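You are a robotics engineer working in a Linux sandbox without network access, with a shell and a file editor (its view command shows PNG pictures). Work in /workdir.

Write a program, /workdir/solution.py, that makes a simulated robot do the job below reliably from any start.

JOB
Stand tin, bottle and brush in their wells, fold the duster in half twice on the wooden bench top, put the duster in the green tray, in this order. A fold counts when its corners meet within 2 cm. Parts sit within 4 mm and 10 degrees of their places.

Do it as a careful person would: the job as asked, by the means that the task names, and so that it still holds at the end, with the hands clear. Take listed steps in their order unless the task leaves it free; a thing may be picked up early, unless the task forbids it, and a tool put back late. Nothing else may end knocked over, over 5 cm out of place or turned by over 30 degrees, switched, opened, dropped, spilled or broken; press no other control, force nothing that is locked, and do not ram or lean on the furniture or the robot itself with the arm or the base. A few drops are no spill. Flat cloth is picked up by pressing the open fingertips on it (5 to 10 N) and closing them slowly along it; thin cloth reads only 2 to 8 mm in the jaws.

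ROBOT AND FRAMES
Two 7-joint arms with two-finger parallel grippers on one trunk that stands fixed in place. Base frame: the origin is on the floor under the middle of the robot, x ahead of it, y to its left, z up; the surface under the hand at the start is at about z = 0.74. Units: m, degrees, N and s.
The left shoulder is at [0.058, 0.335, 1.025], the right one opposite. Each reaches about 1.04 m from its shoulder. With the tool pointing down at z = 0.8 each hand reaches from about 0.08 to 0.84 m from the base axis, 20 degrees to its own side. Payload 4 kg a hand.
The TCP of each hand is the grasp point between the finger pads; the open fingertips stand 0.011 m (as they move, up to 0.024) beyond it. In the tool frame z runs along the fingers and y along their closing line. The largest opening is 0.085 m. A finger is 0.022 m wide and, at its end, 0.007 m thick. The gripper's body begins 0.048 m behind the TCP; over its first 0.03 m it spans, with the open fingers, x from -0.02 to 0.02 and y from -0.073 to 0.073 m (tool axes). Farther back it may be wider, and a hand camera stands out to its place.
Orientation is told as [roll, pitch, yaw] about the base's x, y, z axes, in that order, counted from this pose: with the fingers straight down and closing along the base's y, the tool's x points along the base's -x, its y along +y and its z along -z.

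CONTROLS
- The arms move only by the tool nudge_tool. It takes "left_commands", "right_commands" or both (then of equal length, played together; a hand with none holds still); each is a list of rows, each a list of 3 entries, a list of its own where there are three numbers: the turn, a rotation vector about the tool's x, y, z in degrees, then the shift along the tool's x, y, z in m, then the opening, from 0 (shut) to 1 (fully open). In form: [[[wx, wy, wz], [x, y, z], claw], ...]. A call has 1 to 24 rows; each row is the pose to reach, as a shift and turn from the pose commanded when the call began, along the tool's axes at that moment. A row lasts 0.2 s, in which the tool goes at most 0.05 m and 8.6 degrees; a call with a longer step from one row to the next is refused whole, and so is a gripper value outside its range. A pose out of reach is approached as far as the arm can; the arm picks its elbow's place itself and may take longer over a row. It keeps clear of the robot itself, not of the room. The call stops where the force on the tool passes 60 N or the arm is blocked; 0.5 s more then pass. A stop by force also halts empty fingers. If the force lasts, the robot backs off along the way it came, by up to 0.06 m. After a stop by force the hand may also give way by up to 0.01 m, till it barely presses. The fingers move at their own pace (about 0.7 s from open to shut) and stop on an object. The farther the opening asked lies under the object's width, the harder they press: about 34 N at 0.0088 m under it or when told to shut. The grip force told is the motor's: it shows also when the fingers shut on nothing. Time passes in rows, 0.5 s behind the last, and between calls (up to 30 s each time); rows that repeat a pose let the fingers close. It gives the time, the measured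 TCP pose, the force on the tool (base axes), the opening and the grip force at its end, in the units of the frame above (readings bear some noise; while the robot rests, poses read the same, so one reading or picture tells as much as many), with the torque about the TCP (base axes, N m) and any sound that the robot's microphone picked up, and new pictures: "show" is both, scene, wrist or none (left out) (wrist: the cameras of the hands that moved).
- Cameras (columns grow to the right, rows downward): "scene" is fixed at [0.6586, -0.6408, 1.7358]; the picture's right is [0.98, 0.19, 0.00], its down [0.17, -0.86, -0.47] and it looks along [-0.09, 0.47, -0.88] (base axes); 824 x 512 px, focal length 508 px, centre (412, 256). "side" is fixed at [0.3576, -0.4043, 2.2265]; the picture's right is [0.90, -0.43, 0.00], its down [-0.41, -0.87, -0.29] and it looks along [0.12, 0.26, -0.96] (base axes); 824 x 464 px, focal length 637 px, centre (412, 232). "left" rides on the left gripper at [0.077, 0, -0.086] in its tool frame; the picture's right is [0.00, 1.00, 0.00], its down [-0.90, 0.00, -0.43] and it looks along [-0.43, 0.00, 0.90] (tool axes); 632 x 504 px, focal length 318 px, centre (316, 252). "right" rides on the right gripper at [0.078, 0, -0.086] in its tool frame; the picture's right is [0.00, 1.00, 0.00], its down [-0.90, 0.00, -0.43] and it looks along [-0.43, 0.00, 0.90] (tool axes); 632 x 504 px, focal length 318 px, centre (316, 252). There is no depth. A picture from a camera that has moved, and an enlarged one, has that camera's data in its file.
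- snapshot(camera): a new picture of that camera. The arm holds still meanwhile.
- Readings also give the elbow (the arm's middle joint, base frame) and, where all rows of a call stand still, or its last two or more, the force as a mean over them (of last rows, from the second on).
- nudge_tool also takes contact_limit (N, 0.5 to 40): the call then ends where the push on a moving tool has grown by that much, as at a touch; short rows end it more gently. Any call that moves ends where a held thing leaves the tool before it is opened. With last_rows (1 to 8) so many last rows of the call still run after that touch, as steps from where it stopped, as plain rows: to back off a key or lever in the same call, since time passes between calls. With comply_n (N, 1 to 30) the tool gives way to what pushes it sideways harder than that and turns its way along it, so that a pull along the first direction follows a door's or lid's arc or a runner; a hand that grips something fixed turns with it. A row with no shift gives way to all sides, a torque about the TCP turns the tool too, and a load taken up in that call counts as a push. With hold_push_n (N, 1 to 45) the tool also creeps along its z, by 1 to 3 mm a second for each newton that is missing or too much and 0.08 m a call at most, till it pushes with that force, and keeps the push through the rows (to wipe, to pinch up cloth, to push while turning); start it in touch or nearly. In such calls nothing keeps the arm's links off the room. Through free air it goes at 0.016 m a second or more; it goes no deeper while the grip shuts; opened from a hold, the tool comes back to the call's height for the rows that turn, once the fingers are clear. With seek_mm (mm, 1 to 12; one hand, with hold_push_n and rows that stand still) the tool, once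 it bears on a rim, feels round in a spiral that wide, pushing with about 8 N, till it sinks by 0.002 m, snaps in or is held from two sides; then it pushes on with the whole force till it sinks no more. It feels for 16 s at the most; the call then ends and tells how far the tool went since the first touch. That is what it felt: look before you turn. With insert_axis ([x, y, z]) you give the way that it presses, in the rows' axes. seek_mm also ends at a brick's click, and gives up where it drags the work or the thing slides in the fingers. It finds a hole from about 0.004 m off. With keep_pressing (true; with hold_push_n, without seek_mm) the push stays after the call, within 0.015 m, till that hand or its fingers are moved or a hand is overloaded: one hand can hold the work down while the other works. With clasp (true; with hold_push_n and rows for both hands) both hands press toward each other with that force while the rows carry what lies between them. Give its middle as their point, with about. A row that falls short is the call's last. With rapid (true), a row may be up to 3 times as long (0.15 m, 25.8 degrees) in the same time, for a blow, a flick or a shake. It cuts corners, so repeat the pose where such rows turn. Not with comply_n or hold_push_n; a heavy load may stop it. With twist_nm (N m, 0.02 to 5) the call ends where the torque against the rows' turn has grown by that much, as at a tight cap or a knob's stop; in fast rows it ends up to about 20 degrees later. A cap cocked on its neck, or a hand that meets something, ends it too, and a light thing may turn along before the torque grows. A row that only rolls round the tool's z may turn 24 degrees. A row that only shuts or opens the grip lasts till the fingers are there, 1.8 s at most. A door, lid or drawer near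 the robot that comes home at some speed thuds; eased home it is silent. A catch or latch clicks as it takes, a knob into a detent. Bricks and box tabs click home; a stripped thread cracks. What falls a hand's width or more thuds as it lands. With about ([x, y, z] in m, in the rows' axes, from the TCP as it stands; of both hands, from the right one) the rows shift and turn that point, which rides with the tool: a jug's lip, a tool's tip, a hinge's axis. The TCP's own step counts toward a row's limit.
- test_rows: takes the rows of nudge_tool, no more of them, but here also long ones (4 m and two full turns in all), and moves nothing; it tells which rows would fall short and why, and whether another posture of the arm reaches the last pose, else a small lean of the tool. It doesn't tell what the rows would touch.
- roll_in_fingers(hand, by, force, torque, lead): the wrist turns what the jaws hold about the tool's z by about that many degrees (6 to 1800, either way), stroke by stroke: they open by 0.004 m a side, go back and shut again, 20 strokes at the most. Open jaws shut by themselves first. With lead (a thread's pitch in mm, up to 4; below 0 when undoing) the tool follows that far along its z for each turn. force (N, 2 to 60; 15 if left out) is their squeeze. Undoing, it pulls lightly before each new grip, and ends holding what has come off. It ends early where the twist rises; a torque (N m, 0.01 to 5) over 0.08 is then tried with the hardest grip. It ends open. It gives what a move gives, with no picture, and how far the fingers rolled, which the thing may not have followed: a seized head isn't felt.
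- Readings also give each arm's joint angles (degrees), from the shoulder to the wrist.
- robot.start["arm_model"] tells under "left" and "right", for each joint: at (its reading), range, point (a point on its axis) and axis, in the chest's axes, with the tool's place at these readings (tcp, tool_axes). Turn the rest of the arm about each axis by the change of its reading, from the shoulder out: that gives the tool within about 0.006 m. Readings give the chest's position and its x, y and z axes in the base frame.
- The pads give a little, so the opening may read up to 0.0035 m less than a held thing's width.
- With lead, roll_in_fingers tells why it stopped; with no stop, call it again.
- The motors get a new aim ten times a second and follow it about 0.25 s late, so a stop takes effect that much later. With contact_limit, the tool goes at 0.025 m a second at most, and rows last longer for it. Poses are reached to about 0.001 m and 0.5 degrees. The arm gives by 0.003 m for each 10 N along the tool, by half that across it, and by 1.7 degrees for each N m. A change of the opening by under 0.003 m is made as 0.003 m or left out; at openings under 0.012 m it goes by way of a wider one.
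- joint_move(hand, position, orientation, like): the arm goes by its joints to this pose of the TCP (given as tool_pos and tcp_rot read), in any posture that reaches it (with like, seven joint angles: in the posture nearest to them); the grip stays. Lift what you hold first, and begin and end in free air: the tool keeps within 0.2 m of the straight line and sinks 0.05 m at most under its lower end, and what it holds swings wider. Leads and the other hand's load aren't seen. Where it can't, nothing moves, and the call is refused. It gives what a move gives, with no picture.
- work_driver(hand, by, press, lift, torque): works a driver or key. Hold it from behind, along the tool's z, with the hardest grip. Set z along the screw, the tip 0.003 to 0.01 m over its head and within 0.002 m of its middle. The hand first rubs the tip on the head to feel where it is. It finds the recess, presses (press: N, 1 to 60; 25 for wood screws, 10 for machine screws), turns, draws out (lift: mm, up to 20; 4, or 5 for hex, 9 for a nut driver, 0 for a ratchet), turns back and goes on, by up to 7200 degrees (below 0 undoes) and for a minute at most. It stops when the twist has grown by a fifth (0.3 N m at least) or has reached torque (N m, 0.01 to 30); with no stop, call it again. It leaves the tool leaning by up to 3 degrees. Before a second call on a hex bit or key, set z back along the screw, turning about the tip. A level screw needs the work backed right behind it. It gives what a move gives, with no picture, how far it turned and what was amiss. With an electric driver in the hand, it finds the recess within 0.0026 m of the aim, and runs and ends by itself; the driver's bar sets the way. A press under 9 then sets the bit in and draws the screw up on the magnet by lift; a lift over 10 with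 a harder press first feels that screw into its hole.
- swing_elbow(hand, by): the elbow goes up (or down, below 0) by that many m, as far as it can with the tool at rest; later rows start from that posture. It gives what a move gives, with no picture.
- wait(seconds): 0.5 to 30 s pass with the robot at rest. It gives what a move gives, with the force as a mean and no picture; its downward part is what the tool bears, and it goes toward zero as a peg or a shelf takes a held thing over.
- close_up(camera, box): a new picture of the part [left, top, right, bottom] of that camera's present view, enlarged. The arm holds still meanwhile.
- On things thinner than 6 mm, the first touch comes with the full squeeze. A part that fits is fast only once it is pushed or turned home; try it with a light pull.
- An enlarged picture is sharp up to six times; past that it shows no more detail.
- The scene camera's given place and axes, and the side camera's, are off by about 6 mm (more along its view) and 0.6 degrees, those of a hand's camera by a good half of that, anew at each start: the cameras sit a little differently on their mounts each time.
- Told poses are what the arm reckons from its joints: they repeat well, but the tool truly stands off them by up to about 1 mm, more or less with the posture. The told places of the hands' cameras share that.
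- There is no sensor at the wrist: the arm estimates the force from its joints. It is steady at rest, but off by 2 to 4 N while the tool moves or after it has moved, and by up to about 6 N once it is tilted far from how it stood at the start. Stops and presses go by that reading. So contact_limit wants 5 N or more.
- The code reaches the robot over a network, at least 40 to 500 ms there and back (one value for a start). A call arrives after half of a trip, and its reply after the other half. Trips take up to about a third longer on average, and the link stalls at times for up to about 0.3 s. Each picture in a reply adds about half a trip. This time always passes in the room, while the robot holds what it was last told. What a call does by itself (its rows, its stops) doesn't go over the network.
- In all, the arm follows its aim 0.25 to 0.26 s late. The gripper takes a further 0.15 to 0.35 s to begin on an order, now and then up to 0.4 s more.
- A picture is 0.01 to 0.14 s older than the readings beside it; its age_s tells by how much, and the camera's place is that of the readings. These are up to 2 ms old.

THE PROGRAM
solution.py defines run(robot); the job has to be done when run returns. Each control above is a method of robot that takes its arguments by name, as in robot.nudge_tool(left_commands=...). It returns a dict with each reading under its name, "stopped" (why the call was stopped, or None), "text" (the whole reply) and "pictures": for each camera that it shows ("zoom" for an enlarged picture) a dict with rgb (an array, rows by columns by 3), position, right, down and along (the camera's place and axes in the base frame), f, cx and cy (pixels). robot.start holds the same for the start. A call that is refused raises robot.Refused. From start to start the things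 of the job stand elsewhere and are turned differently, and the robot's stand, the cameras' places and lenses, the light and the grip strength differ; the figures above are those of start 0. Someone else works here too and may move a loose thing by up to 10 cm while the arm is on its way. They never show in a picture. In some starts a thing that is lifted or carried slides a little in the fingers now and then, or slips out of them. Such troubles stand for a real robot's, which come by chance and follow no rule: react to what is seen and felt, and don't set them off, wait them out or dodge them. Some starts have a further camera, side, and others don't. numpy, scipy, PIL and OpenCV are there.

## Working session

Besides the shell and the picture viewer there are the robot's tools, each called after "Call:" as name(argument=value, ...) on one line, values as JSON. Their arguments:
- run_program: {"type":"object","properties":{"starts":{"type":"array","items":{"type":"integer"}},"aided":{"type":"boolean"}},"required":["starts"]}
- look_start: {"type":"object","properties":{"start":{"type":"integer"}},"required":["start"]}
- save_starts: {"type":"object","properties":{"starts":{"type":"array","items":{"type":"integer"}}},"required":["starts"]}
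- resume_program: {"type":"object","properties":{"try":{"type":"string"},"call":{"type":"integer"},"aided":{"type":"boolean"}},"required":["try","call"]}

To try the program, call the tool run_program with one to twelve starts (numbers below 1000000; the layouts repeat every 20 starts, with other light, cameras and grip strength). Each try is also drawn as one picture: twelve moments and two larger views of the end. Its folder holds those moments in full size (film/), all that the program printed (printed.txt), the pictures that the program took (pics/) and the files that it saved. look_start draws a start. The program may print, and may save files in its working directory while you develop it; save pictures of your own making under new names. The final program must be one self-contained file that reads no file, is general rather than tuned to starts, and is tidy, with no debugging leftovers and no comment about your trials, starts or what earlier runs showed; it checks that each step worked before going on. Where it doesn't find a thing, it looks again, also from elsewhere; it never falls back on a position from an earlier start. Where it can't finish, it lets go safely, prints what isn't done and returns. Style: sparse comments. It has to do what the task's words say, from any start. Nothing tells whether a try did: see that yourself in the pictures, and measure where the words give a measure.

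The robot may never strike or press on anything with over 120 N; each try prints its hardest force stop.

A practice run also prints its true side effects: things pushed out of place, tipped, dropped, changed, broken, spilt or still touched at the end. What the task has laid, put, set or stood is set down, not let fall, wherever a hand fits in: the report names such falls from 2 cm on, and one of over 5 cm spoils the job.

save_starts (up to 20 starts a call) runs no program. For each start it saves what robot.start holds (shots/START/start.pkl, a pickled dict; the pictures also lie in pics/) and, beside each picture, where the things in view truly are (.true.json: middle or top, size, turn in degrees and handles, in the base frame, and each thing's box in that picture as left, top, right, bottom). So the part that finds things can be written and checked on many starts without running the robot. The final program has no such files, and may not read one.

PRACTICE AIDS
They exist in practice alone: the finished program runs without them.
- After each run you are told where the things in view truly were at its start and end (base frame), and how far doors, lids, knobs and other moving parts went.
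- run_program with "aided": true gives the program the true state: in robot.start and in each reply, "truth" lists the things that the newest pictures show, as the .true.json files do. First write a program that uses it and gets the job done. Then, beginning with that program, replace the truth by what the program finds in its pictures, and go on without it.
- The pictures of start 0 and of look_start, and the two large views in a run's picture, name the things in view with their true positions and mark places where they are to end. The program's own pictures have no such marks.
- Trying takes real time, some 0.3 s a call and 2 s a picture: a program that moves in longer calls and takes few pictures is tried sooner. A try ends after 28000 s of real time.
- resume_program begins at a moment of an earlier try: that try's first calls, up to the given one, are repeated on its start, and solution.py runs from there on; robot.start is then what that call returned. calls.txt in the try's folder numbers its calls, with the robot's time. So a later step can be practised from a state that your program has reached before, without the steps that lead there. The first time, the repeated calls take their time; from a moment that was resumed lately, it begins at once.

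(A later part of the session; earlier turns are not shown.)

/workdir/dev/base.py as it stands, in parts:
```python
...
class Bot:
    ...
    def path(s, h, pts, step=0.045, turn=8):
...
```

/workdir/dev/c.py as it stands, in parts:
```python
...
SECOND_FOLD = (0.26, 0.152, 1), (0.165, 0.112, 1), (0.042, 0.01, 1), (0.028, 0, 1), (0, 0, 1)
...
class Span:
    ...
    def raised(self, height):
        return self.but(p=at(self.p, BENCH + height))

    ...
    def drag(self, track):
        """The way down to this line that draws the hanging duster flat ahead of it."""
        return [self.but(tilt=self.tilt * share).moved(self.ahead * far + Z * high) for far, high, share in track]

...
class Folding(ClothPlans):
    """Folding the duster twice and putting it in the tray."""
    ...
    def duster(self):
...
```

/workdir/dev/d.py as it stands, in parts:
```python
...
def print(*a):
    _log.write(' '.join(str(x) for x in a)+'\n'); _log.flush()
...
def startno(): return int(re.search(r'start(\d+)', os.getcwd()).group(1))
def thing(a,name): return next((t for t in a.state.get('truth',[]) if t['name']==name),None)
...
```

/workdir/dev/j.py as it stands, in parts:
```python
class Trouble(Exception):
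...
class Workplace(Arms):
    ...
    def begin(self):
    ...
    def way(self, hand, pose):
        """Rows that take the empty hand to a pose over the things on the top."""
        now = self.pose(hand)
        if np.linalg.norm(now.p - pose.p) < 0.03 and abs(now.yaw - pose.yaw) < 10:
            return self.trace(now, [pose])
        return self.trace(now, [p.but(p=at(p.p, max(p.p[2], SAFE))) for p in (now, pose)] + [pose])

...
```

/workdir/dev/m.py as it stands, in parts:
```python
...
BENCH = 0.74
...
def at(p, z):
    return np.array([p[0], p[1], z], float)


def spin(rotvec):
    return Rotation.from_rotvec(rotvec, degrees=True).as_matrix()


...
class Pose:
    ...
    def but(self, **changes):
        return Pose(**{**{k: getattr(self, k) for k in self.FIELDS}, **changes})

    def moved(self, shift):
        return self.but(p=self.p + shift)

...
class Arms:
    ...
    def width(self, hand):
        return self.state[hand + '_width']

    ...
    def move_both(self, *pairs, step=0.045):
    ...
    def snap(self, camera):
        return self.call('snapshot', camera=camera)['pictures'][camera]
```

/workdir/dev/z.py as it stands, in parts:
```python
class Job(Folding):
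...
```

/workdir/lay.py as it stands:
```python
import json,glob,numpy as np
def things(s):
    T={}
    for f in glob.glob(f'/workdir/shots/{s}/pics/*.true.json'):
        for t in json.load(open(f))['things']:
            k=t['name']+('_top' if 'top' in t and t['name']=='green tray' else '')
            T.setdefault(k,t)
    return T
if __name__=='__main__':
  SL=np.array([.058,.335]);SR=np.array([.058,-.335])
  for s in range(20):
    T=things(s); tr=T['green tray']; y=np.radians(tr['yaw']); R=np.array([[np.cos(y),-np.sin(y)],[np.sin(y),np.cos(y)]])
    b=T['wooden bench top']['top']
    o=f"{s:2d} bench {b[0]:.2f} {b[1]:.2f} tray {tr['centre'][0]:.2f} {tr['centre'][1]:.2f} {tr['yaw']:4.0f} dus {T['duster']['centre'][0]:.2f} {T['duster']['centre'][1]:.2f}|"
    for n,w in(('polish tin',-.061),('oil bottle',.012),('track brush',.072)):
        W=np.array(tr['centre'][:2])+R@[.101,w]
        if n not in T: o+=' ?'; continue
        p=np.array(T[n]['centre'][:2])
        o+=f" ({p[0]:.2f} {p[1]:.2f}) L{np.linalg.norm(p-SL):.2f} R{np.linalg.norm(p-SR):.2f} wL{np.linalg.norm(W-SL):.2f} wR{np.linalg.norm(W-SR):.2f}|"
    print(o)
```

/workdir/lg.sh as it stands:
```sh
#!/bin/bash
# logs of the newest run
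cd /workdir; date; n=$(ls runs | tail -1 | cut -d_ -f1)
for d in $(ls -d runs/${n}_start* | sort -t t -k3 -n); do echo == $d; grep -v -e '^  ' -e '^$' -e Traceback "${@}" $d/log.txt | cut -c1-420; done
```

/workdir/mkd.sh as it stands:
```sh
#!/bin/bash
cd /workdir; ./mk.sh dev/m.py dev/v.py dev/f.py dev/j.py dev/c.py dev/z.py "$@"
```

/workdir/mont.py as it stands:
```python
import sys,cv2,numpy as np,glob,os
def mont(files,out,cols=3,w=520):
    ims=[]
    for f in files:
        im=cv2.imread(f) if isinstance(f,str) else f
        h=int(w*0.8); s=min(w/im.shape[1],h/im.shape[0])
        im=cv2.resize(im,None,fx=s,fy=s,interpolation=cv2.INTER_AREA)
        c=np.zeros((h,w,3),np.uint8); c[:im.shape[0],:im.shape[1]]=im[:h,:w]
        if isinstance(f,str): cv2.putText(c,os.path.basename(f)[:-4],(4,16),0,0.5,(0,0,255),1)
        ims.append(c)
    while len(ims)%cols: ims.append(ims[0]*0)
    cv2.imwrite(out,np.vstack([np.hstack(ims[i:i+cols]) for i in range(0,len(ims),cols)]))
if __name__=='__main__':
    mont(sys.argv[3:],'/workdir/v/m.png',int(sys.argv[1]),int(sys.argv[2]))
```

```bash
cd /workdir && ./lg.sh -e 'take True' -e 'let go seated' -e 'folds 0' -e ' touch ' -e ' 90) w' -e 'pinch w[0-9./]* top[0-9]*$' -e '^end' | sed -E 's/ top[0-9]+//; s/seen \[([^]]*)\]/seen/' | cut -c1-140
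```

```text
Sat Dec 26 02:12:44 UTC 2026
== runs/047_start300
120s seen 0.98 yaw0 folds 1 0-3(-8 2 1) 1-2(-2 0 2) len 319 317
130s spread 21 44 -50 95 62 59 -95
145s pinch w3.6/5.2 0-3(-7 2 1) 1-2(-1 0 2) len 285 282
154s laid (550 80 -10) J 3 69 -60 116 135 46 -156 w3.6/5.2 MAX 64 0-3(-12 -2 2) 1-2(-4 -6 -1) 3-2(-38 41 -1)
162s seen 0.79 yaw-14 folds None MAX 66 0-3(-12 0 2) 1-2(-3 -6 -1) 3-2(-33 45 -1)
Stopped: the duster does not lie neatly. Not done: fold the duster twice, put the duster in the tray
== runs/047_start301
18s tin take False right [-30.  -0.] -129 
OFF 55s right 487 2 [ 569. -303.  838.] -127 [ 7. 10.] [ 32  55 -37  70  36  53 -17] stopped in row 6 (right hand): the held thing left the 
59s bottle let go NOT SEATED w44.5 inhand[ 49.9 -68.2 161.3] tilt0 z0 well[-115.8  568.2]
148s seen 0.98 yaw0 folds 1 0-3(-6 2 1) 1-2(-2 1 2) len 318 317
166s spread 22 42 -56 103 64 61 -106
180s pinch w2.3/7.0 0-3(-5 2 1) 1-2(0 -1 2) len 285 282
197s laid (400 80 -20) J 21 84 -77 130 131 93 -175 w3.9/6.6 MAX 18 0-3(-18 -1 0) 1-2(-9 -10 -2) 3-2(7 -3 2)
206s seen 0.95 yaw-27 folds 2 MAX 18 0-3(-18 -2 0) 1-2(-8 -9 -2) 3-2(7 -2 2)
214s seen 0.94 yaw-27 folds 2 MAX 18 0-3(-18 -2 0) 1-2(-8 -9 -2) 3-2(7 -2 2)
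232s laid (415 -347 -12) w84.6/3.9 MAX 46 0-3(-37 -27 -4) 1-2(-5 -9 -1) 3-2(6 -1 3)
238s seen 0.86 yaw-14 folds 2 intray [-12.6   2. ] 101 MAX 46 0-3(-37 -27 -4) 1-2(-4 -10 -1) 3-2(7 -2 3)
238s final True 0.94/0.8 0.84/0.9 0.00/0.5
== runs/047_start302
118s seen 0.98 yaw0 folds 1 0-3(-8 1 1) 1-2(-2 0 1) len 318 317
134s spread 22 43 -56 103 65 61 -107
148s pinch w3.6/4.0 0-3(-8 1 1) 1-2(-2 1 1) len 280 280
158s laid (400 80 -20) J 22 85 -78 130 131 94 -175 w4.0/4.0 MAX 11 0-3(-11 -1 1) 1-2(1 -5 -2) 3-2(7 1 2)
165s seen 0.97 yaw-22 folds 2 MAX 10 0-3(-10 1 1) 1-2(1 -6 -2) 3-2(7 1 2)
174s seen 0.97 yaw-22 folds 2 MAX 10 0-3(-10 1 1) 1-2(1 -6 -2) 3-2(7 1 2)
192s laid (490 -363 -6) w85.2/4.0 MAX 9 0-3(-9 -2 1) 1-2(3 -2 -2) 3-2(7 1 2)
198s seen 0.97 yaw-3 folds 2 intray [7.  0.4] 93 MAX 9 0-3(-8 -3 1) 1-2(3 -3 -2) 3-2(6 0 2)
198s final True 0.89/0.7 0.79/1.1 0.89/2.1
== runs/047_start303
16s tin take False right [-37.  -0.] -94 
21s tin take False right [-44.  -0.] -134 
OFF 35s left 585 42 [ 657. -366.  823.] 131 [ 29. -33.] [ 11  35  -1 106 -34  -6  32] stopped in row 9 (left hand): the held thing left the 
39s tin let go NOT SEATED w60.1 inhand[-119.    -4.5  184.5] tilt2 z0 well[ 15.2 595.6]
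163s seen 0.97 yaw-1 folds 1 0-3(-8 1 1) 1-2(-1 -1 2) len 319 317
172s spread 23 43 -53 100 63 61 -103
185s pinch w5.3/4.0 0-3(-8 1 1) 1-2(-1 0 2) len 281 280
195s laid (520 80 -10) J 4 71 -63 120 135 52 -157 w5.3/4.0 MAX 12 0-3(-9 -1 1) 1-2(-5 -8 -1) 3-2(1 1 3)
203s seen 0.96 yaw-11 folds 2 MAX 12 0-3(-9 -1 1) 1-2(-5 -7 -1) 3-2(2 2 3)
210s seen 0.96 yaw-11 folds 2 MAX 12 0-3(-9 -1 1) 1-2(-5 -7 -1) 3-2(2 2 3)
226s laid (521 -348 -11) w85.1/3.6 MAX 8 0-3(-7 -1 1) 1-2(-3 -5 -1) 3-2(2 0 3)
232s seen 0.96 yaw-11 folds 2 intray [-1.2  1.1] 84 MAX 8 0-3(-6 -1 1) 1-2(-3 -6 -1) 3-2(1 -1 3)
232s final True 0.92/0.0 0.86/1.1 0.00/0.7
== runs/047_start304
122s seen 0.98 yaw-0 folds 1 0-3(-7 1 1) 1-2(-2 -1 2) len 319 317
132s spread 22 43 -53 101 64 60 -103
149s pinch w4.0/3.6 0-3(-7 0 1) 1-2(0 -1 2) len 282 280
158s laid (520 40 -20) J 6 71 -63 124 134 63 -169 w4.0/3.6 MAX 51 0-3(-9 3 1) 1-2(9 -6 0) 3-2(-18 27 0)
166s seen 0.84 yaw-26 folds None MAX 54 0-3(-7 6 1) 1-2(7 -6 0) 3-2(-12 35 0)
Stopped: the duster does not lie neatly. Not done: fold the duster twice, put the duster in the tray
== runs/047_start305
85s brush let go NOT SEATED w32.4 inhand[  1.4  -2.5 106.9] tilt0 z4 well[-81.4 138.1]
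100s unwind left
117s unwind right
186s seen 0.98 yaw-0 folds 1 0-3(-6 1 1) 1-2(-2 0 2) len 319 318
210s spread 37 54 -56 80 66 74 -104
225s pinch w3.6/3.2 0-3(-11 -3 2) 1-2(-1 0 2) len 276 279
234s laid (490 200 0) J 19 66 -53 108 131 37 -156 w4.0/3.2 MAX 14 0-3(-13 -5 1) 1-2(-4 -10 -2) 3-2(4 1 2)
OFF 235s right 13 1 [424. 202. 779.] -180 [20. 35.] [  22   64  -53  106  126   36 -154] None 
242s seen 0.94 yaw-7 folds 2 MAX 15 0-3(-14 -5 0) 1-2(-5 -11 -2) 3-2(3 1 2)
253s seen 0.94 yaw-7 folds 2 MAX 15 0-3(-14 -5 0) 1-2(-5 -11 -2) 3-2(3 1 2)
272s laid (557 -190 3) w85.2/3.2 MAX 13 0-3(-9 -4 2) 1-2(-3 -11 -2) 3-2(1 1 1)
277s seen 0.95 yaw3 folds 2 intray [-17.   -0.8] 102 MAX 14 0-3(-9 -5 1) 1-2(-2 -12 -2) 3-2(2 1 2)
277s final True 0.82/0.6 0.87/0.9 0.91/0.7
== runs/047_start306
112s seen 0.97 yaw0 folds 1 0-3(-8 0 1) 1-2(-3 0 2) len 317 317
126s spread 31 45 -47 92 59 61 -100
142s pinch w2.0/5.3 0-3(-7 0 1) 1-2(-1 0 2) len 281 281
161s laid (460 40 -20) J 11 74 -67 131 134 75 -175 w2.9/4.8 MAX 33 0-3(-17 0 1) 1-2(-12 -24 0) 3-2(11 0 2)
169s seen 0.90 yaw-29 folds 2 MAX 33 0-3(-16 0 1) 1-2(-11 -24 0) 3-2(11 0 2)
189s laid (666 -317 81) w85.1/2.9 MAX 33 0-3(7 -17 1) 1-2(27 -7 0) 3-2(-1 10 2)
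196s seen 0.88 yaw-18 folds 2 intray [-4.2 -9.8] 96 MAX 33 0-3(7 -17 1) 1-2(27 -7 0) 3-2(-1 10 2)
196s final True 0.92/0.8 0.82/1.3 0.85/0.2
== runs/047_start307
107s brush let go NOT SEATED w31.5 inhand[  0.9   1.5 103.5] tilt0 z4 well[-92.  -85.8]
179s seen 0.97 yaw-0 folds 1 0-3(-7 2 1) 1-2(-2 1 2) len 318 317
189s unwind left
204s spread 32 51 -54 84 64 69 -101
221s pinch w1.9/2.3 0-3(-32 -21 0) 1-2(-2 1 1) len 281 304
228s UNPINCH w84.4/84.0 0-3(-30 -18 0) 1-2(3 -6 1) len 306 319
234s seen 0.93 yaw1 folds 1 0-3(-30 -18 0) 1-2(3 -6 1) len 306 319
251s spread 33 52 -54 84 65 70 -102
252s MOVED
258s seen 0.93 yaw1 folds 1 0-3(-30 -18 0) 1-2(3 -6 1) len 306 319
275s spread 33 52 -54 84 65 70 -102
291s pinch w1.9/1.9 0-3(-33 -22 0) 1-2(2 -5 1) len 280 298
298s UNPINCH w84.4/84.0 0-3(-29 -12 0) 1-2(2 -5 1) len 312 318
OFF 300s left 330 20 [ 429.  143. 1090.] 180 [10.  0.] [ 34  54  28  78 -28  65   0] the arm fell short right hand out of reach, approached 
OFF 300s right 707 28 [ 330. -550. 1000.] -200 [0. 0.] [  34   54  -50   85   66   65 -104] the arm fell short right hand out of reach, appr
304s unwind left
310s seen 0.85 yaw4 folds None 0-3(-29 -12 0) 1-2(2 -5 1) len 312 318
Stopped: the duster does not lie neatly. Not done: fold the duster twice, put the duster in the tray
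== runs/047_start309
OFF 21s right 637 3 [ 618. -405.  823.] -117 [10. 20.] [45 58  1 53 -8 48 19] stopped in row 5 (right hand): the held thing left the tool; s
25s tin let go NOT SEATED w60.8 inhand[  4.  -40.4 205. ] tilt0 z0 well[-53.5 691.3]
149s seen 0.97 yaw-0 folds 1 0-3(-8 2 1) 1-2(-3 0 1) len 319 317
162s spread 22 43 -53 100 64 60 -103
176s pinch w5.6/5.6 0-3(-8 2 1) 1-2(-2 2 1) len 284 284
185s laid (460 40 -20) J 10 78 -70 131 135 79 -172 w5.6/6.0 MAX 15 0-3(-15 1 1) 1-2(-8 -7 -2) 3-2(4 -1 2)
193s seen 0.95 yaw-22 folds 2 MAX 15 0-3(-15 0 1) 1-2(-8 -6 -2) 3-2(4 0 2)
200s seen 0.95 yaw-22 folds 2 MAX 15 0-3(-15 0 1) 1-2(-8 -6 -2) 3-2(4 0 2)
218s laid (487 -447 18) w85.3/3.6 MAX 11 0-3(-8 -3 1) 1-2(-2 -8 -1) 3-2(2 1 3)
223s seen 0.96 yaw15 folds 2 intray [4.7 0.5] 91 MAX 11 0-3(-8 -4 1) 1-2(-2 -9 -1) 3-2(2 0 3)
223s final True 0.92/0.7 0.79/0.7 0.89/1.0
== runs/047_start313
93s brush let go NOT SEATED w32.5 inhand[ -8.1  -0.2 144.6] tilt0 z0 well[ 85.4 130.4]
120s seen 0.62 yaw-18 folds None
Stopped: the duster does not lie neatly. Not done: fold the duster twice, put the duster in the tray
== runs/047_start314
123s seen 0.97 yaw0 folds 1 0-3(-9 1 1) 1-2(-2 0 2) len 319 318
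134s spread 23 43 -56 103 65 61 -107
149s pinch w2.7/3.5 0-3(-9 1 1) 1-2(-1 0 2) len 280 279
165s laid (400 80 -20) J 22 84 -77 130 131 93 -175 w4.5/3.5 MAX 13 0-3(-13 1 1) 1-2(-6 -6 -1) 3-2(3 2 3)
174s seen 0.96 yaw-21 folds 2 MAX 13 0-3(-13 0 1) 1-2(-6 -5 -1) 3-2(4 3 3)
193s laid (463 -384 3) w85.3/4.0 MAX 9 0-3(-9 -2 1) 1-2(-2 -4 -1) 3-2(1 -1 3)
198s seen 0.95 yaw2 folds 2 intray [-0.3  4.5] 89 MAX 11 0-3(-10 -4 1) 1-2(-2 -4 -1) 3-2(1 0 3)
198s final True 0.94/0.7 0.84/1.8 0.93/1.1
== runs/047_start317
133s seen 0.97 yaw0 folds 1 0-3(-8 1 1) 1-2(-3 0 2) len 319 318
149s spread 28 43 -48 96 60 59 -100
164s pinch w3.2/4.8 0-3(-8 1 1) 1-2(-2 0 2) len 284 283
172s laid (490 0 -20) J 2 74 -67 133 137 71 -171 w3.6/4.3 MAX 12 0-3(-10 2 1) 1-2(-1 -4 -2) 3-2(1 2 2)
179s seen 0.95 yaw-22 folds 2 MAX 12 0-3(-11 1 1) 1-2(-1 -3 -2) 3-2(2 3 2)
187s seen 0.95 yaw-21 folds 2 MAX 12 0-3(-11 1 1) 1-2(-1 -3 -2) 3-2(2 3 2)
202s laid (463 -320 -20) w85.3/3.6 MAX 7 0-3(-6 0 1) 1-2(-1 -3 -2) 3-2(0 -1 2)
208s seen 0.96 yaw-19 folds 2 intray [-4.2  5. ] 89 MAX 7 0-3(-6 0 1) 1-2(-1 -2 -2) 3-2(0 0 2)
208s final True 0.94/0.6 0.85/0.7 0.00/0.4
```

```bash
cd /workdir && cat runs/047_start313/log.txt | cut -c1-200; cat runs/047_start313/printed.txt | head
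```

```text
19s tin take True left [-22.  -0.] 276 
35s tin let go seated w60.1 inhand[ -6.6  -0.5 127. ] tilt0 z4 well[-0.6  1.2]
48s bottle take True right [-12.  -0.] -130 
60s bottle let go seated w44.3 inhand[ -3.3   0.1 107.6] tilt0 z4 well[-0.2  0.2]
69s brush take True left [-12.  -0.] 180 
89s brush touch 40 w20.1 inhand[-6.  -0.8 45.4] tilt3 z0 well[ 88.4 128.4]
93s brush let go NOT SEATED w32.5 inhand[ -8.1  -0.2 144.6] tilt0 z0 well[ 85.4 130.4]
105s brush take True right [-0. -0.] -168 
114s brush let go seated w32.5 inhand[  0.1  -0.5 104.8] tilt0 z4 well[0.4 0.4]
120s seen [316.4 275.7] 0.62 yaw-18 folds None top36
Stopped: the duster does not lie neatly. Not done: fold the duster twice, put the duster in the tray
end
```

View /workdir/runs/047_start313/film.png

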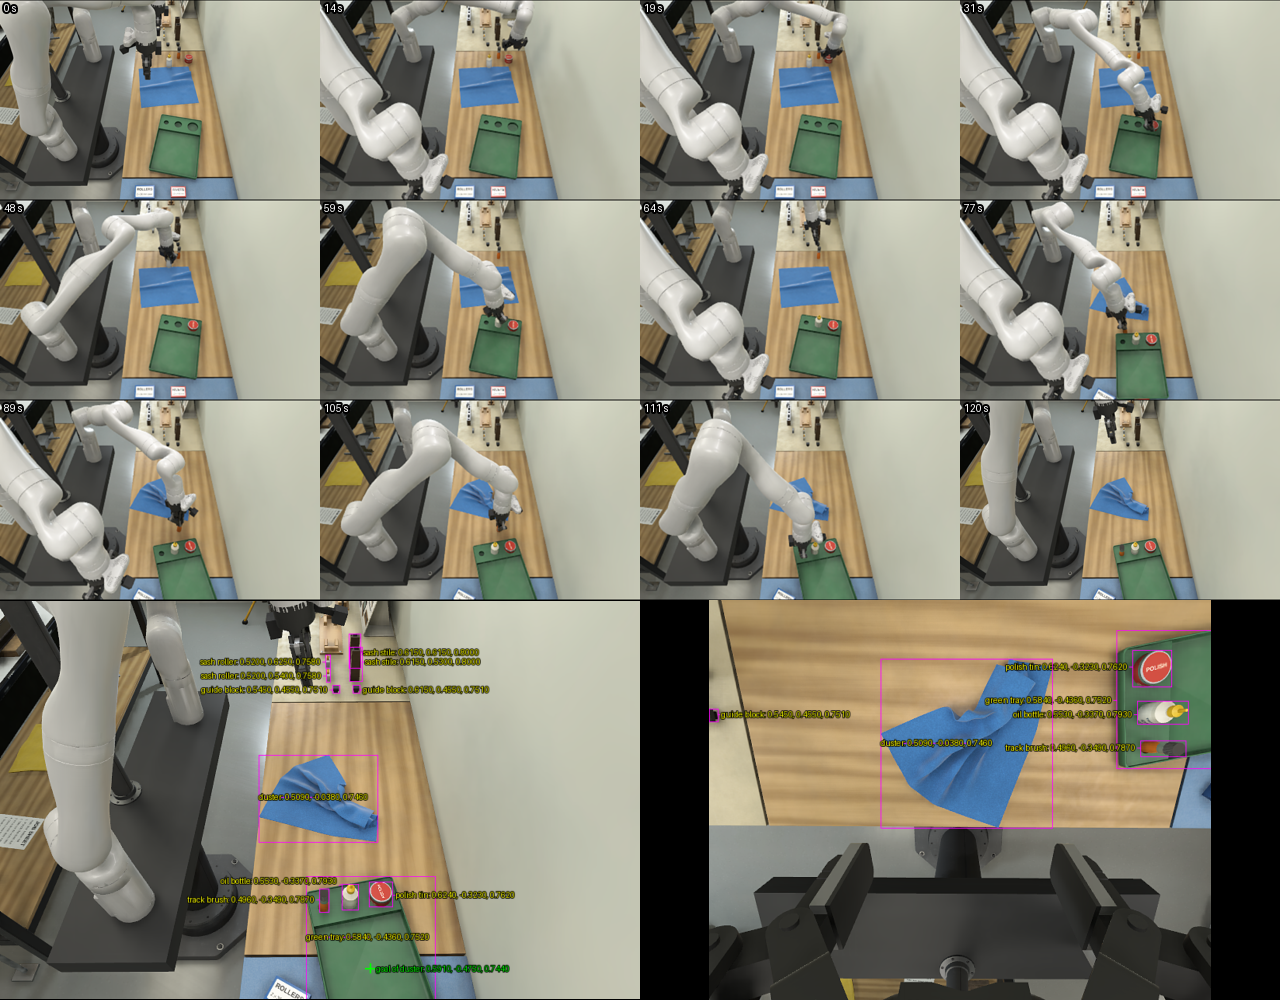

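```bash
cd /workdir && cat > crop.py <<'E'
import sys,cv2,numpy as np,glob,os
from mont import mont
def crop(f):
    im=cv2.imread(f); hsv=cv2.cvtColor(im,cv2.COLOR_BGR2HSV); m=(hsv[...,0]>98)&(hsv[...,0]<125)&(hsv[...,1]>110)&(hsv[...,2]>50)
    m=cv2.morphologyEx(np.uint8(m),cv2.MORPH_OPEN,np.ones((5,5)))
    n,l,st,c=cv2.connectedComponentsWithStats(m)
    if n>1:
        k=1+np.argmax(st[1:,4]/(1+(np.hypot(c[1:,0]-316,c[1:,1]-200)/120)**2)); x,y,w,h=st[k,:4]; im=im[max(y-15,0):y+h+15,max(x-15,0):x+w+15]
    s=500/max(im.shape[:2]); im=cv2.resize(im,None,fx=s,fy=s,interpolation=cv2.INTER_CUBIC)
    cv2.putText(im,f.split('/')[1][-7:]+' '+os.path.basename(f)[:-4],(4,16),0,0.6,(0,0,255),2); return im
if __name__=='__main__':
    mont([crop(f) for f in sys.argv[3:]],'/workdir/v/m.png',int(sys.argv[1]),int(sys.argv[2]))
E
L(){ ls runs/047_start$1/pics/*.png | tail -$2 | head -1; }
for s in 300 304 306 307 301; do ls runs/047_start$s/pics/*.png | tail -9 | xargs -n1 basename | tr '\n' ' '; echo; done
python3 crop.py 4 400 $(L 300 1) $(L 304 1) $(L 306 4) $(L 306 1) $(L 301 4) $(L 301 1) $(L 307 5) $(L 307 1)
```

```text
053_right.png 060_right.png 063_right.png 068_left.png 069_right.png 084_right.png 092_left.png 093_right.png 107_left.png 
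053_right.png 060_right.png 063_right.png 068_left.png 069_right.png 084_right.png 092_left.png 093_right.png 108_left.png 
069_left.png 070_right.png 085_right.png 093_left.png 094_right.png 112_left.png 115_right.png 127_right.png 128_right.png 
102_left.png 103_right.png 118_left.png 128_left.png 129_right.png 144_left.png 151_left.png 153_left.png 176_left.png 
108_left.png 115_left.png 116_right.png 135_left.png 137_right.png 140_right.png 142_right.png 153_right.png 154_right.png 
```

View /workdir/v/m.png

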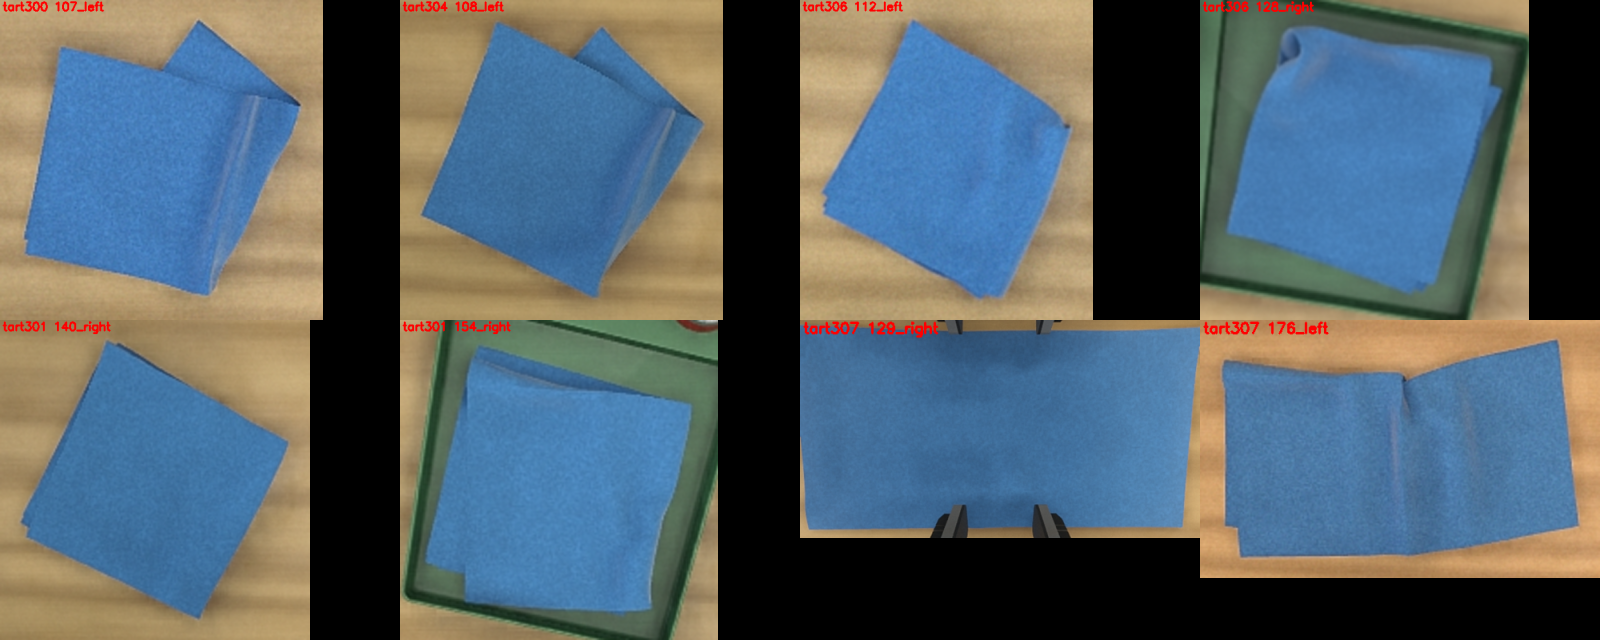

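```bash
cd /workdir && ls -lt dev | awk '{print $8,$9}' | head -32 | tr '\n' ';'; echo; for f in e12 e13 e14; do echo "#### $f"; cut -c1-230 dev/$f.py | head -42; done
```

```text
 ;01:56 j.py;01:41 e16.py;01:41 f.py;01:39 d.py;01:39 c.py;01:39 m.py;01:09 c_direct2.py;01:09 e15.py;00:46 c_direct1.py;00:31 e14.py;23:41 z.py;23:41 j_old.py;23:38 c_direct0.py;23:25 r5.py;23:17 c_tent4.py;22:27 x1.py;22:18 res.py;22:00 c_tent3.py;21:44 c_tent2.py;21:26 c_tent1.py;21:12 c_tent0.py;20:48 c_corner.py;12:32 r4.py;12:30 v.py;12:27 c_old.py;12:05 r3.py;11:28 r2.py;11:18 r1.py;10:40 e13.py;10:40 x.py;10:29 e12.py;
#### e12
def run(robot):
    a=Arms(robot); k=variant()%6
    tray=thing(a,'green tray')
    fold1(a,[0.52,0.05])
    h='right'
    off,tilt,st,under=[(0.079,40,40,0.006),(0.06,40,40,0.012),(0.045,40,50,0.008),(0.06,25,30,0.006),(0.06,50,50,0.012),(0.079,50,45,0.016)][k]
    print('VARIANT',off,tilt,st,under)
    crease=seed(a,h)
    Q=Pose(at(crease-X*(0.16-off),BENCH+0.029),-180,gap=0.05)
    a.move(h,Q.moved(Z*0.05),Q); a.snap('right')
    a.move(h,*[Q.but(gap=g) for g in (0.03,0.015,0,0,0)]); dus(a,'pinch2')
    p=a.pose(h)
    a.move(h,p.but(p=at(p.p,BENCH+0.21)),step=0.02)
    lay(a,h,np.array([0.52,0.02,0]),Y,-180,tilt,BENCH,pic='left')
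    a.move(h,Pose([0.55,0.08,0.90],-180)); a.snap('right'); O=dus(a,'fold2')
    C=np.array(thing(a,'duster')['corners']); print(C.tolist()); C[:,2]=BENCH
    S=C[np.argsort(C[:,1])[:2]]; S=S[np.argsort(S[:,0])]
    along=unit(S[1]-S[0]); inward=np.cross(Z,along)
    yaw=fit_yaw(a,h,S[0],bearing(inward)+90,360)
    scoop(a,h,S[0]+along*off,inward,yaw,st,under=under); dus(a,'scooped')
    p=a.pose(h)
    p=p.but(p=at(p.p+inward*0.09,BENCH+0.21),lean=(0,0,0))
    a.move(h,p,step=0.02)
    tx=heading(tray['yaw']); ctr=at(np.array(tray['centre'])-tx*0.04,0.744)
    back=heading(tray['yaw']+90)
    lay(a,h,ctr-back*0.078-tx*(0.079-off),back,p.yaw+wrap(bearing(back)-bearing(inward)),min(tilt,40),0.744,pic='left')
    a.move(h,Pose(at(ctr+X*0.03,0.92),-180))
    a.snap('right'); dus(a,'end'); print(thing(a,'duster')['corners'],ctr)
#### e13
def run(robot):
    a=Arms(robot); k=variant()%6
    tray=thing(a,'green tray'); d=thing(a,'duster')
    low,off,zp,tilt,low2=[(0.028,0.05,0.034,40,0.008),(0.028,0.05,0.037,40,0.008),(0.030,0.04,0.034,40,0.008),(0.027,0.06,0.036,45,0.008),(0.028,0.035,0.034,35,0.008),(0.030,0.05,0.034,30,0.007)][k]
    print('VARIANT',low,off,zp,tilt,low2,d['own_corners'])
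    yc=d['centre'][1]
    fold1(a,[0.52,yc],low=low)
    h='right'
    crease=seed(a,h)
    Q=Pose(at(crease-X*(0.16-off),BENCH+zp),-180,gap=0.05)
    a.move(h,Q.moved(Z*0.05),Q); a.snap('right')
    a.move(h,*[Q.but(gap=g) for g in (0.03,0.015,0,0,0)]); dus(a,'pinch2')
    p=a.pose(h)
    a.move(h,p.but(p=at(p.p,BENCH+0.21)),step=0.02)
    lay(a,h,np.array([0.50,yc-0.03,0]),Y,-180,tilt,BENCH,low=low2)
    a.move(h,Pose([0.55,yc+0.03,0.90],-180)); a.snap('right'); O=dus(a,'fold2')
    C=np.array(thing(a,'duster')['corners']); print(C.tolist()); C[:,2]=BENCH
    S=C[np.argsort(C[:,1])[:2]]; S=S[np.argsort(S[:,0])]
    along=unit(S[1]-S[0]); inward=np.cross(Z,along)
    yaw=fit_yaw(a,h,S[0],bearing(inward)+90,360)
    off=0.06
    scoop(a,h,S[0]+along*off,inward,yaw,40,under=0.009)
    p=a.pose(h)
    p=p.but(p=at(p.p+inward*0.09,BENCH+0.21),lean=(0,0,0))
    a.move(h,p,step=0.02)
    tx=heading(tray['yaw']); ctr=at(np.array(tray['centre'])-tx*0.04,0.744)
    back=heading(90+wrap(tray['yaw'],180))
    lay(a,h,ctr-back*0.078-np.cross(back,Z)*(0.079-off),back,p.yaw+wrap(bearing(back)-bearing(inward)),min(tilt,40),0.744,low=low2+0.001)
    a.move(h,Pose(at(ctr+X*0.03,0.92),-180))
    a.snap('right'); dus(a,'end')
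#### e14

def smooth(a,span,push=6):
    a.move_both(span.but(gap=0).raised(0.014),step=0.012)
    g0=span.gap-0.004
    a.move_both(span.but(gap=g0).raised(0.012))
    s=span.but(gap=g0).raised(0.012)
    a.play({h:[s[h].backed(-0.0017*i) for i in (1,2,3)] for h in HANDS},hold_push_n=push)
    a.play({h:[a.pose(h).but(gap=g) for g in np.linspace(g0+0.01,0.084,4)] for h in HANDS},hold_push_n=push)
    a.move_both(span.but(gap=0.084).raised(0.03))
def run(robot):
  try:
    a=Job(robot); k=startno()//20%6; odd=startno()%2
    gap,push,offs=V=[(40,18,[-2,-4,0,2]),(46,18,[0,4,-4,8]),(52,18,[0,4,-4,8]),(34,18,[0,-3,3,-6]),(40,25,[0,3,-3,6]),(60,18,[0,4,-4,8])][k]
    if odd: offs=[offs[i] for i in (0,2,1,3)]
    print('V',V)
    a.begin()
    spot=a.fold_once(a.survey_cloth(a.cloth.centre),True)
    cloth=a.survey_cloth(spot)
    middle = (np.mean(cloth.side(2), 0) + np.mean(cloth.side(0), 0)) / 2
    across = np.cross(unit(cloth.corners[3] - cloth.corners[2]), Z)
    loose, spine = cloth.edge(middle, -across) + across * 0.021, cloth.edge(middle, across) - across * 0.023
    span0 = Span((loose + spine) / 2, bearing(across), np.linalg.norm(spine - loose) / 2, (180, -180), (10,20), gap=gap/1000).raised(0.014)
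    a.come_down(span0,cloth,True); a.snap('scene')
    C=lambda: np.array(thing(a,'duster')['own_corners'])
    cm=lambda: at(np.mean(C()[2:],0),0)
    c0=cm(); d=lambda p: np.round(1000*np.array([(p-loose)@across,(p-loose)@span0.ahead]),1)
    print('AIM mid bottom',d(c0),'top',d(C()[:2].mean(0)),'turn',round(span0.turn,1),round(bearing(C()[3]-C()[2])-90,1),'hand',d(a.pose('right').backed(-reach(span0.gap)).p))
    for i in range(4):
        u=unit(at(C()[3]-C()[2],0)); acr=np.cross(u,Z)
        span=span0.but(turn=bearing(acr),p=cm()+acr*(0.016+span0.half)+u*offs[i]/1000).raised(0.014)
        a.move_both(span.raised(0.03),span)
        print('off',offs[i])
        a.pinch(span,push)
        if i<3: smooth(a,span); dus(a,'smooth')
  except Exception: print(traceback.format_exc())
```

```bash
cd /workdir && for r in 040 041; do for d in $(ls -d runs/${r}_start* | sort -t t -k3 -n); do echo -n "$(basename $d) "; grep -e '^V' $d/log.txt | tr '\n' ' '; grep -e 'pinch.*len' $d/log.txt | sed -E 's/.*pinch (w[0-9./]*).*len (.*)/\1[\2]/' | tr '\n' ' '; echo; done; done; grep -h 'pinch.*len' runs/04[24]*/log.txt | sed -E 's/.*pinch (w[0-9./]*).*len (.*)/\1[\2]/' | tr '\n' ' '; echo; grep -A22 'def fold_again' dev/c_tent4.py | cut -c1-170
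```

```text
040_start12 V (2.5, 21, 23, 9, (10, 20)) w3.6/4.8[283 284] w6.9/5.1[285 284] w3.3/4.8[289 284] w3.9/3.9[265 281] 
040_start19 V (2.5, 21, 23, 9, (10, 20)) w2.1/2.3[279 293] w3.6/2.3[276 297] w3.6/4.7[255 270] w2.9/3.9[263 274] 
040_start32 V (2.5, 13, 15, 15, (10, 20)) w4.0/3.2[280 279] w3.2/2.9[273 278] w7.6/7.6[286 283] w3.2/4.9[280 280] 
040_start39 V (2.5, 13, 15, 15, (10, 20)) w6.4/4.0[283 282] w2.4/4.0[265 281] w2.8/2.4[272 281] w2.4/2.8[269 276] 
040_start52 V (5.5, 8, 23, 9, (10, 20)) w4.4/2.3[280 286] w3.6/2.3[275 309] w2.9/2.9[245 283] w2.1/2.3[252 297] 
040_start59 V (5.5, 8, 23, 9, (10, 20)) w2.3/2.3[278 284] w2.9/2.3[274 295] w3.6/2.3[273 298] w3.6/2.9[265 303] 
040_start72 V (5.5, 8, 12, 15, (10, 20)) w2.1/8.0[288 284] w2.3/4.4[274 279] w3.2/2.1[283 289] w5.5/0.0[280 281] 
040_start79 V (5.5, 8, 12, 15, (10, 20)) w4.4/2.7[281 282] w2.1/2.7[260 282] w2.3/3.6[245 278] w2.7/2.7[248 278] 
040_start92 V (5.5, 12, 30, 9, (10, 20)) w4.0/2.4[279 282] w2.4/2.4[262 282] w9.6/3.2[259 281] w3.2/2.4[280 302] 
040_start99 V (5.5, 12, 30, 9, (10, 20)) w2.8/0.0[295 293] w4.4/3.2[245 253] w10.0/4.8[232 247] w6.8/3.2[243 253] 
040_start112 V (2.5, 21, 23, 15, (10, 20)) w5.5/6.7[285 285] w4.5/2.0[280 290] w2.0/3.2[271 277] w2.7/3.2[278 282] 
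040_start119 V (2.5, 21, 23, 15, (10, 20)) w6.0/6.5[285 285] w2.0/2.5[267 284] w2.7/2.7[268 278] w2.5/2.7[270 303] 
041_start12 V (40, 18, [-2, -4, 0, 2]) w2.4/5.1[279 281] w3.3/4.5[282 283] w5.7/5.1[282 282] w8.4/3.9[281 281] 
041_start19 V (40, 18, [-2, -4, 0, 2]) w3.6/4.4[282 281] w3.9/6.0[283 281] w5.7/3.9[269 270] w2.9/8.3[270 258] 
041_start32 V (46, 18, [0, 4, -4, 8]) w3.6/4.3[283 283] w4.0/5.9[283 282] w2.3/2.9[271 278] w3.6/4.0[266 280] 
041_start39 V (46, 18, [0, 4, -4, 8]) w2.4/4.0[267 280] w10.4/8.0[244 270] w2.4/11.6[256 283] w6.8/3.6[254 281] 
041_start52 V (52, 18, [0, 4, -4, 8]) w4.4/4.7[282 282] w3.1/4.4[260 273] w7.5/3.6[250 264] w3.1/3.9[227 264] 
041_start59 V (52, 18, [0, 4, -4, 8]) w2.3/2.9[246 284] w2.9/10.4[243 280] w3.9/3.6[228 265] w3.9/3.6[206 249] 
041_start72 V (34, 18, [0, -3, 3, -6]) w3.2/7.1[285 284] w2.1/3.7[285 285] w2.1/7.6[283 281] w2.1/1.6[272 288] 
041_start79 V (34, 18, [0, -3, 3, -6]) w2.1/3.6[280 279] w1.7/5.7[267 278] w2.1/2.3[283 300] w1.7/2.1[279 303] 
041_start92 V (40, 25, [0, 3, -3, 6]) w4.0/4.4[281 284] w5.2/4.8[264 278] w3.2/6.4[279 280] w4.8/4.4[263 269] 
041_start99 V (40, 25, [0, 3, -3, 6]) w4.4/4.0[281 280] w5.6/5.6[264 273] w6.4/7.2[274 281] w4.8/2.0[268 275] 
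041_start112 V (60, 18, [0, 4, -4, 8]) w10.0/6.5[257 265] w3.5/4.0[250 262] w3.2/3.5[249 255] w2.0/3.5[241 254] 
041_start119 V (60, 18, [0, 4, -4, 8]) w10.5/7.5[258 273] w3.5/5.3[239 269] w2.0/4.5[241 263] w1.5/3.2[225 239] 
w2.2/6.1[282 282] w6.0/6.0[282 283] w4.1/6.7[287 285] w2.3/3.6[279 280] w3.6/4.0[284 283] w3.2/6.4[285 285] w4.0/4.4[282 282] w3.2/5.9[280 284] w4.1/3.2[282 280] w6.1/6.5[287 286] w5.5/4.0[282 282] w6.1/4.6[282 282] w5.3/6.5[285 284] w4.1/3.2[285 286] w3.2/3.5[281 287] w2.4/3.9[280 280] w5.6/6.4[284 283] w2.0/4.0[278 279] w6.0/6.0[282 282] w4.1/4.1[283 282] w3.2/3.2[284 283] w6.0/3.9[280 279] w1.9/3.5[278 282] w4.3/5.9[280 280] 
    def fold_again(self, cloth, sure):
        """Lift the middle of the first fold till a ridge runs across both layers, and fold along that ridge."""
        P = self.P
        middle = (np.mean(cloth.side(2), 0) + np.mean(cloth.side(0), 0)) / 2
        across = np.cross(unit(cloth.corners[3] - cloth.corners[2]), Z)
        loose, spine = cloth.edge(middle, -across) + across * P['in0'], cloth.edge(middle, across) - across * P['in1']
        span = Span((loose + spine) / 2, bearing(across), np.linalg.norm(spine - loose) / 2, (180, -180), (0, 25), gap=P['fgap'])
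        self.aim(spine, loose)
        wide = span.but(gap=0.06).raised(P['tip'])
        self.gather({'left': span.raised(0.11)['left'], 'right': wide['right'].backed(0.11)})
        if not (sure or all(cloth.still_lies(self.look(hand)) for hand in HANDS)):
            return cloth.centre
        self.move_both({'left': span.raised(0.012)['left'], 'right': wide['right'].backed(0.055)})
        flat = self.ends('right', loose + across * 0.02, span.ahead)
        self.pinch(['left'], span.raised(0.012))
        if self.width('left') < 0.003:
            self.follow(['left'], span.but(gap=0).raised(0.012), span.but(gap=0.02).raised(0.013), span.raised(0.014))
            self.dus('up')
            self.pinch(['left'], span.raised(0.012))
        span, height = span.but(gap=0), 0.06
        for _ in range(4):
            self.follow(['left'], span.raised(height), step=0.012)
            drawn = self.ends('right', loose + across * 0.02, span.ahead) - flat
```

```bash
cd /workdir && python3 - <<'E'
from lay import things
import numpy as np
for s in range(20):
    T=things(s); f=lambda n,k='centre': np.round(np.array(T[n][k][:2])*1000).astype(int) if n in T else None
    print(s,'bench',f('wooden bench top','top'),'tray',f('green tray'),T['green tray']['yaw'],'dus',f('duster'),'items',f('polish tin'),f('oil bottle'),f('track brush'))
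E
sed -n 1,30p dev/r5.py | cut -c1-200
```

```text
0 bench [612 -75] tray [ 648 -282] 2.0 dus [590  10] items [590 267] [762 120] [734 186]
1 bench [462 -25] tray [ 468 -291] -12.0 dus [440  60] items [590 321] [460 262] [657  92]
2 bench [462 -75] tray [ 455 -293] 175.0 dus [440  10] items [625 127] [592 285] [447 225]
3 bench [561 -25] tray [ 577 -295] -12.0 dus [511  77] items [646 282] [731 179] [555 290]
4 bench [562 -25] tray [ 568 -292] -13.0 dus [540  60] items [636 297] [748 117] [395 236]
5 bench [461  75] tray [ 556 -174] -87.0 dus [447 208] items [538 387] [659 427] [648 346]
6 bench [562 -25] tray [ 604 -266] 81.0 dus [540  60] items [722 236] [440 272] [608 289]
7 bench [511  75] tray [ 504 -207] 28.0 dus [490 160] items [669 391] [511 344] [587 393]
8 bench [461  25] tray [ 442 -254] 33.0 dus [440 110] items [623 298] [293 291] [432 289]
9 bench [ 512 -125] tray [ 503 -374] 17.0 dus [490 -40] items [578 279] [584 155] [673 169]
10 bench [511  25] tray [ 505 -244] -115.0 dus [490 110] items [597 314] [414 282] [536 379]
11 bench [561  25] tray [ 593 -261] -25.0 dus [540 110] items [736 301] [497 343] [658 370]
12 bench [562 -25] tray [ 578 -259] -11.0 dus [549  67] items [668 288] [441 335] [632 363]
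13 bench [562 -25] tray [ 567 -299] 78.0 dus [528  87] items [674 293] [547 247] [611 325]
14 bench [462 -75] tray [ 497 -319] 3.0 dus [420  19] items [570 221] [461 241] [637 117]
15 bench [462  25] tray [ 416 -207] 16.0 dus [416 105] items [652 248] [379 351] [467 287]
16 bench [ 562 -125] tray [ 560 -395] -7.0 dus [515 -60] items [482 170] [736 -40] [690 156]
17 bench [562 -25] tray [ 533 -279] -21.0 dus [540  60] items [543 279] [742 243] [638 269]
18 bench [561 -75] tray [ 589 -331] 150.0 dus [540  10] items [755 189] [536 246] [731  27]
19 bench [562 -25] tray [ 517 -289] 8.0 dus [524  49] items [737 274] [587 302] [746 182]
def run(robot):
    a=Folding(robot); k=variant()%6
    a.P=dict(in0=0.022,in1=0.024,fgap=0.04,early=1,stretch=0.001,tilt=35,under=0.009,high=0.045,psi=-4,tilt1=12,push=15,splay=(10,20))
    V=[{},dict(push=20,in0=0.016,in1=0.02),dict(in0=0.016,in1=0.02,splay=(0,25)),dict(push=11),dict(push=20),dict(fgap=0.046)][k]; a.P.update(V); print(V)
    try:
        a.begin()
        a.duster()
    except Exception: print(traceback.format_exc())
```

```bash
cd /workdir && cat > dev/e17.py <<'E'

END=((0.042,0.01,1),(0.028,0,1),(0,0,1))
TR={'A':(SECOND_FOLD,.02,15),'B':(((.30,.147,1),(.165,.117,1))+END,.02,15),'C':(((.21,.152,1),(.165,.112,1))+END,.02,15),
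    'D':(((.30,.152,1),(.205,.112,1),(.12,.05,1),(.04,.03,1),(.02,0,1),(0,0,1)),.02,15),'E':(SECOND_FOLD,.04,15),'F':(SECOND_FOLD,.02,0)}
def rel(a,span):
    C=np.array(thing(a,'duster')['own_corners'])-at(span.p,BENCH)
    return ' '.join('(%d %d %d)'%tuple(np.round(c@spin(Z*span.turn)*1000)) for c in C)
def lay(a,hands,way):
    if not way[0].splay[1]: return _lay(a,hands,way)
    k=startno()//20; held=way[-1].but(p=[.52 if startno()%20==12 else .50,-.01,BENCH+.011],turn=0)
    order='ABCDEF'; order='A'+order[k%6:]+order[:k%6]+'C'
    for i,v in enumerate(order):
        tr,step,tl=TR[v]; way=held.but(tilt=(tl,35)).drag(tr)
        a.move_both(way[0],step=.025)
        if i==0: a.snap('left'); print('hang',rel(a,way[0]))
        a.move_both(*way[1:],step=step)
        C=np.array(thing(a,'duster')['own_corners']); V=lambda i,j:'(%d %d)'%tuple(np.round((C[i]-C[j])[:2]*1000))
        print('LAY',v,max(round(1000*np.linalg.norm(p-q)) for p in C for q in C),V(3,2),'w%.1f/%.1f'%(a.width('left')*1000,a.width('right')*1000))
        if np.linalg.norm(C[3]-C[2])>.015 and not getattr(a,'shot',0): a.snap('left'); a.shot=1
        a.move_both(way[-1].moved(Y*.09).raised(.1),way[-1].moved(Y*.13).raised(.175),step=.03)
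    raise Trouble('lab over')
_lay=Folding.lay; Folding.lay=lay
Folding.packet_way=lambda a,s:[s]
_pinch=Folding.pinch
def pinch(a,span,push):
    _pinch(a,span,push)
    if push>10: a.snap('left')
Folding.pinch=pinch
def run(robot):
  try:
    a=Job(robot); a.begin(); a.duster()
  except Trouble as t: print(t)
  except Exception: print(traceback.format_exc())
E
./mkd.sh dev/d.py dev/e17.py
```

```text
(no output)
```

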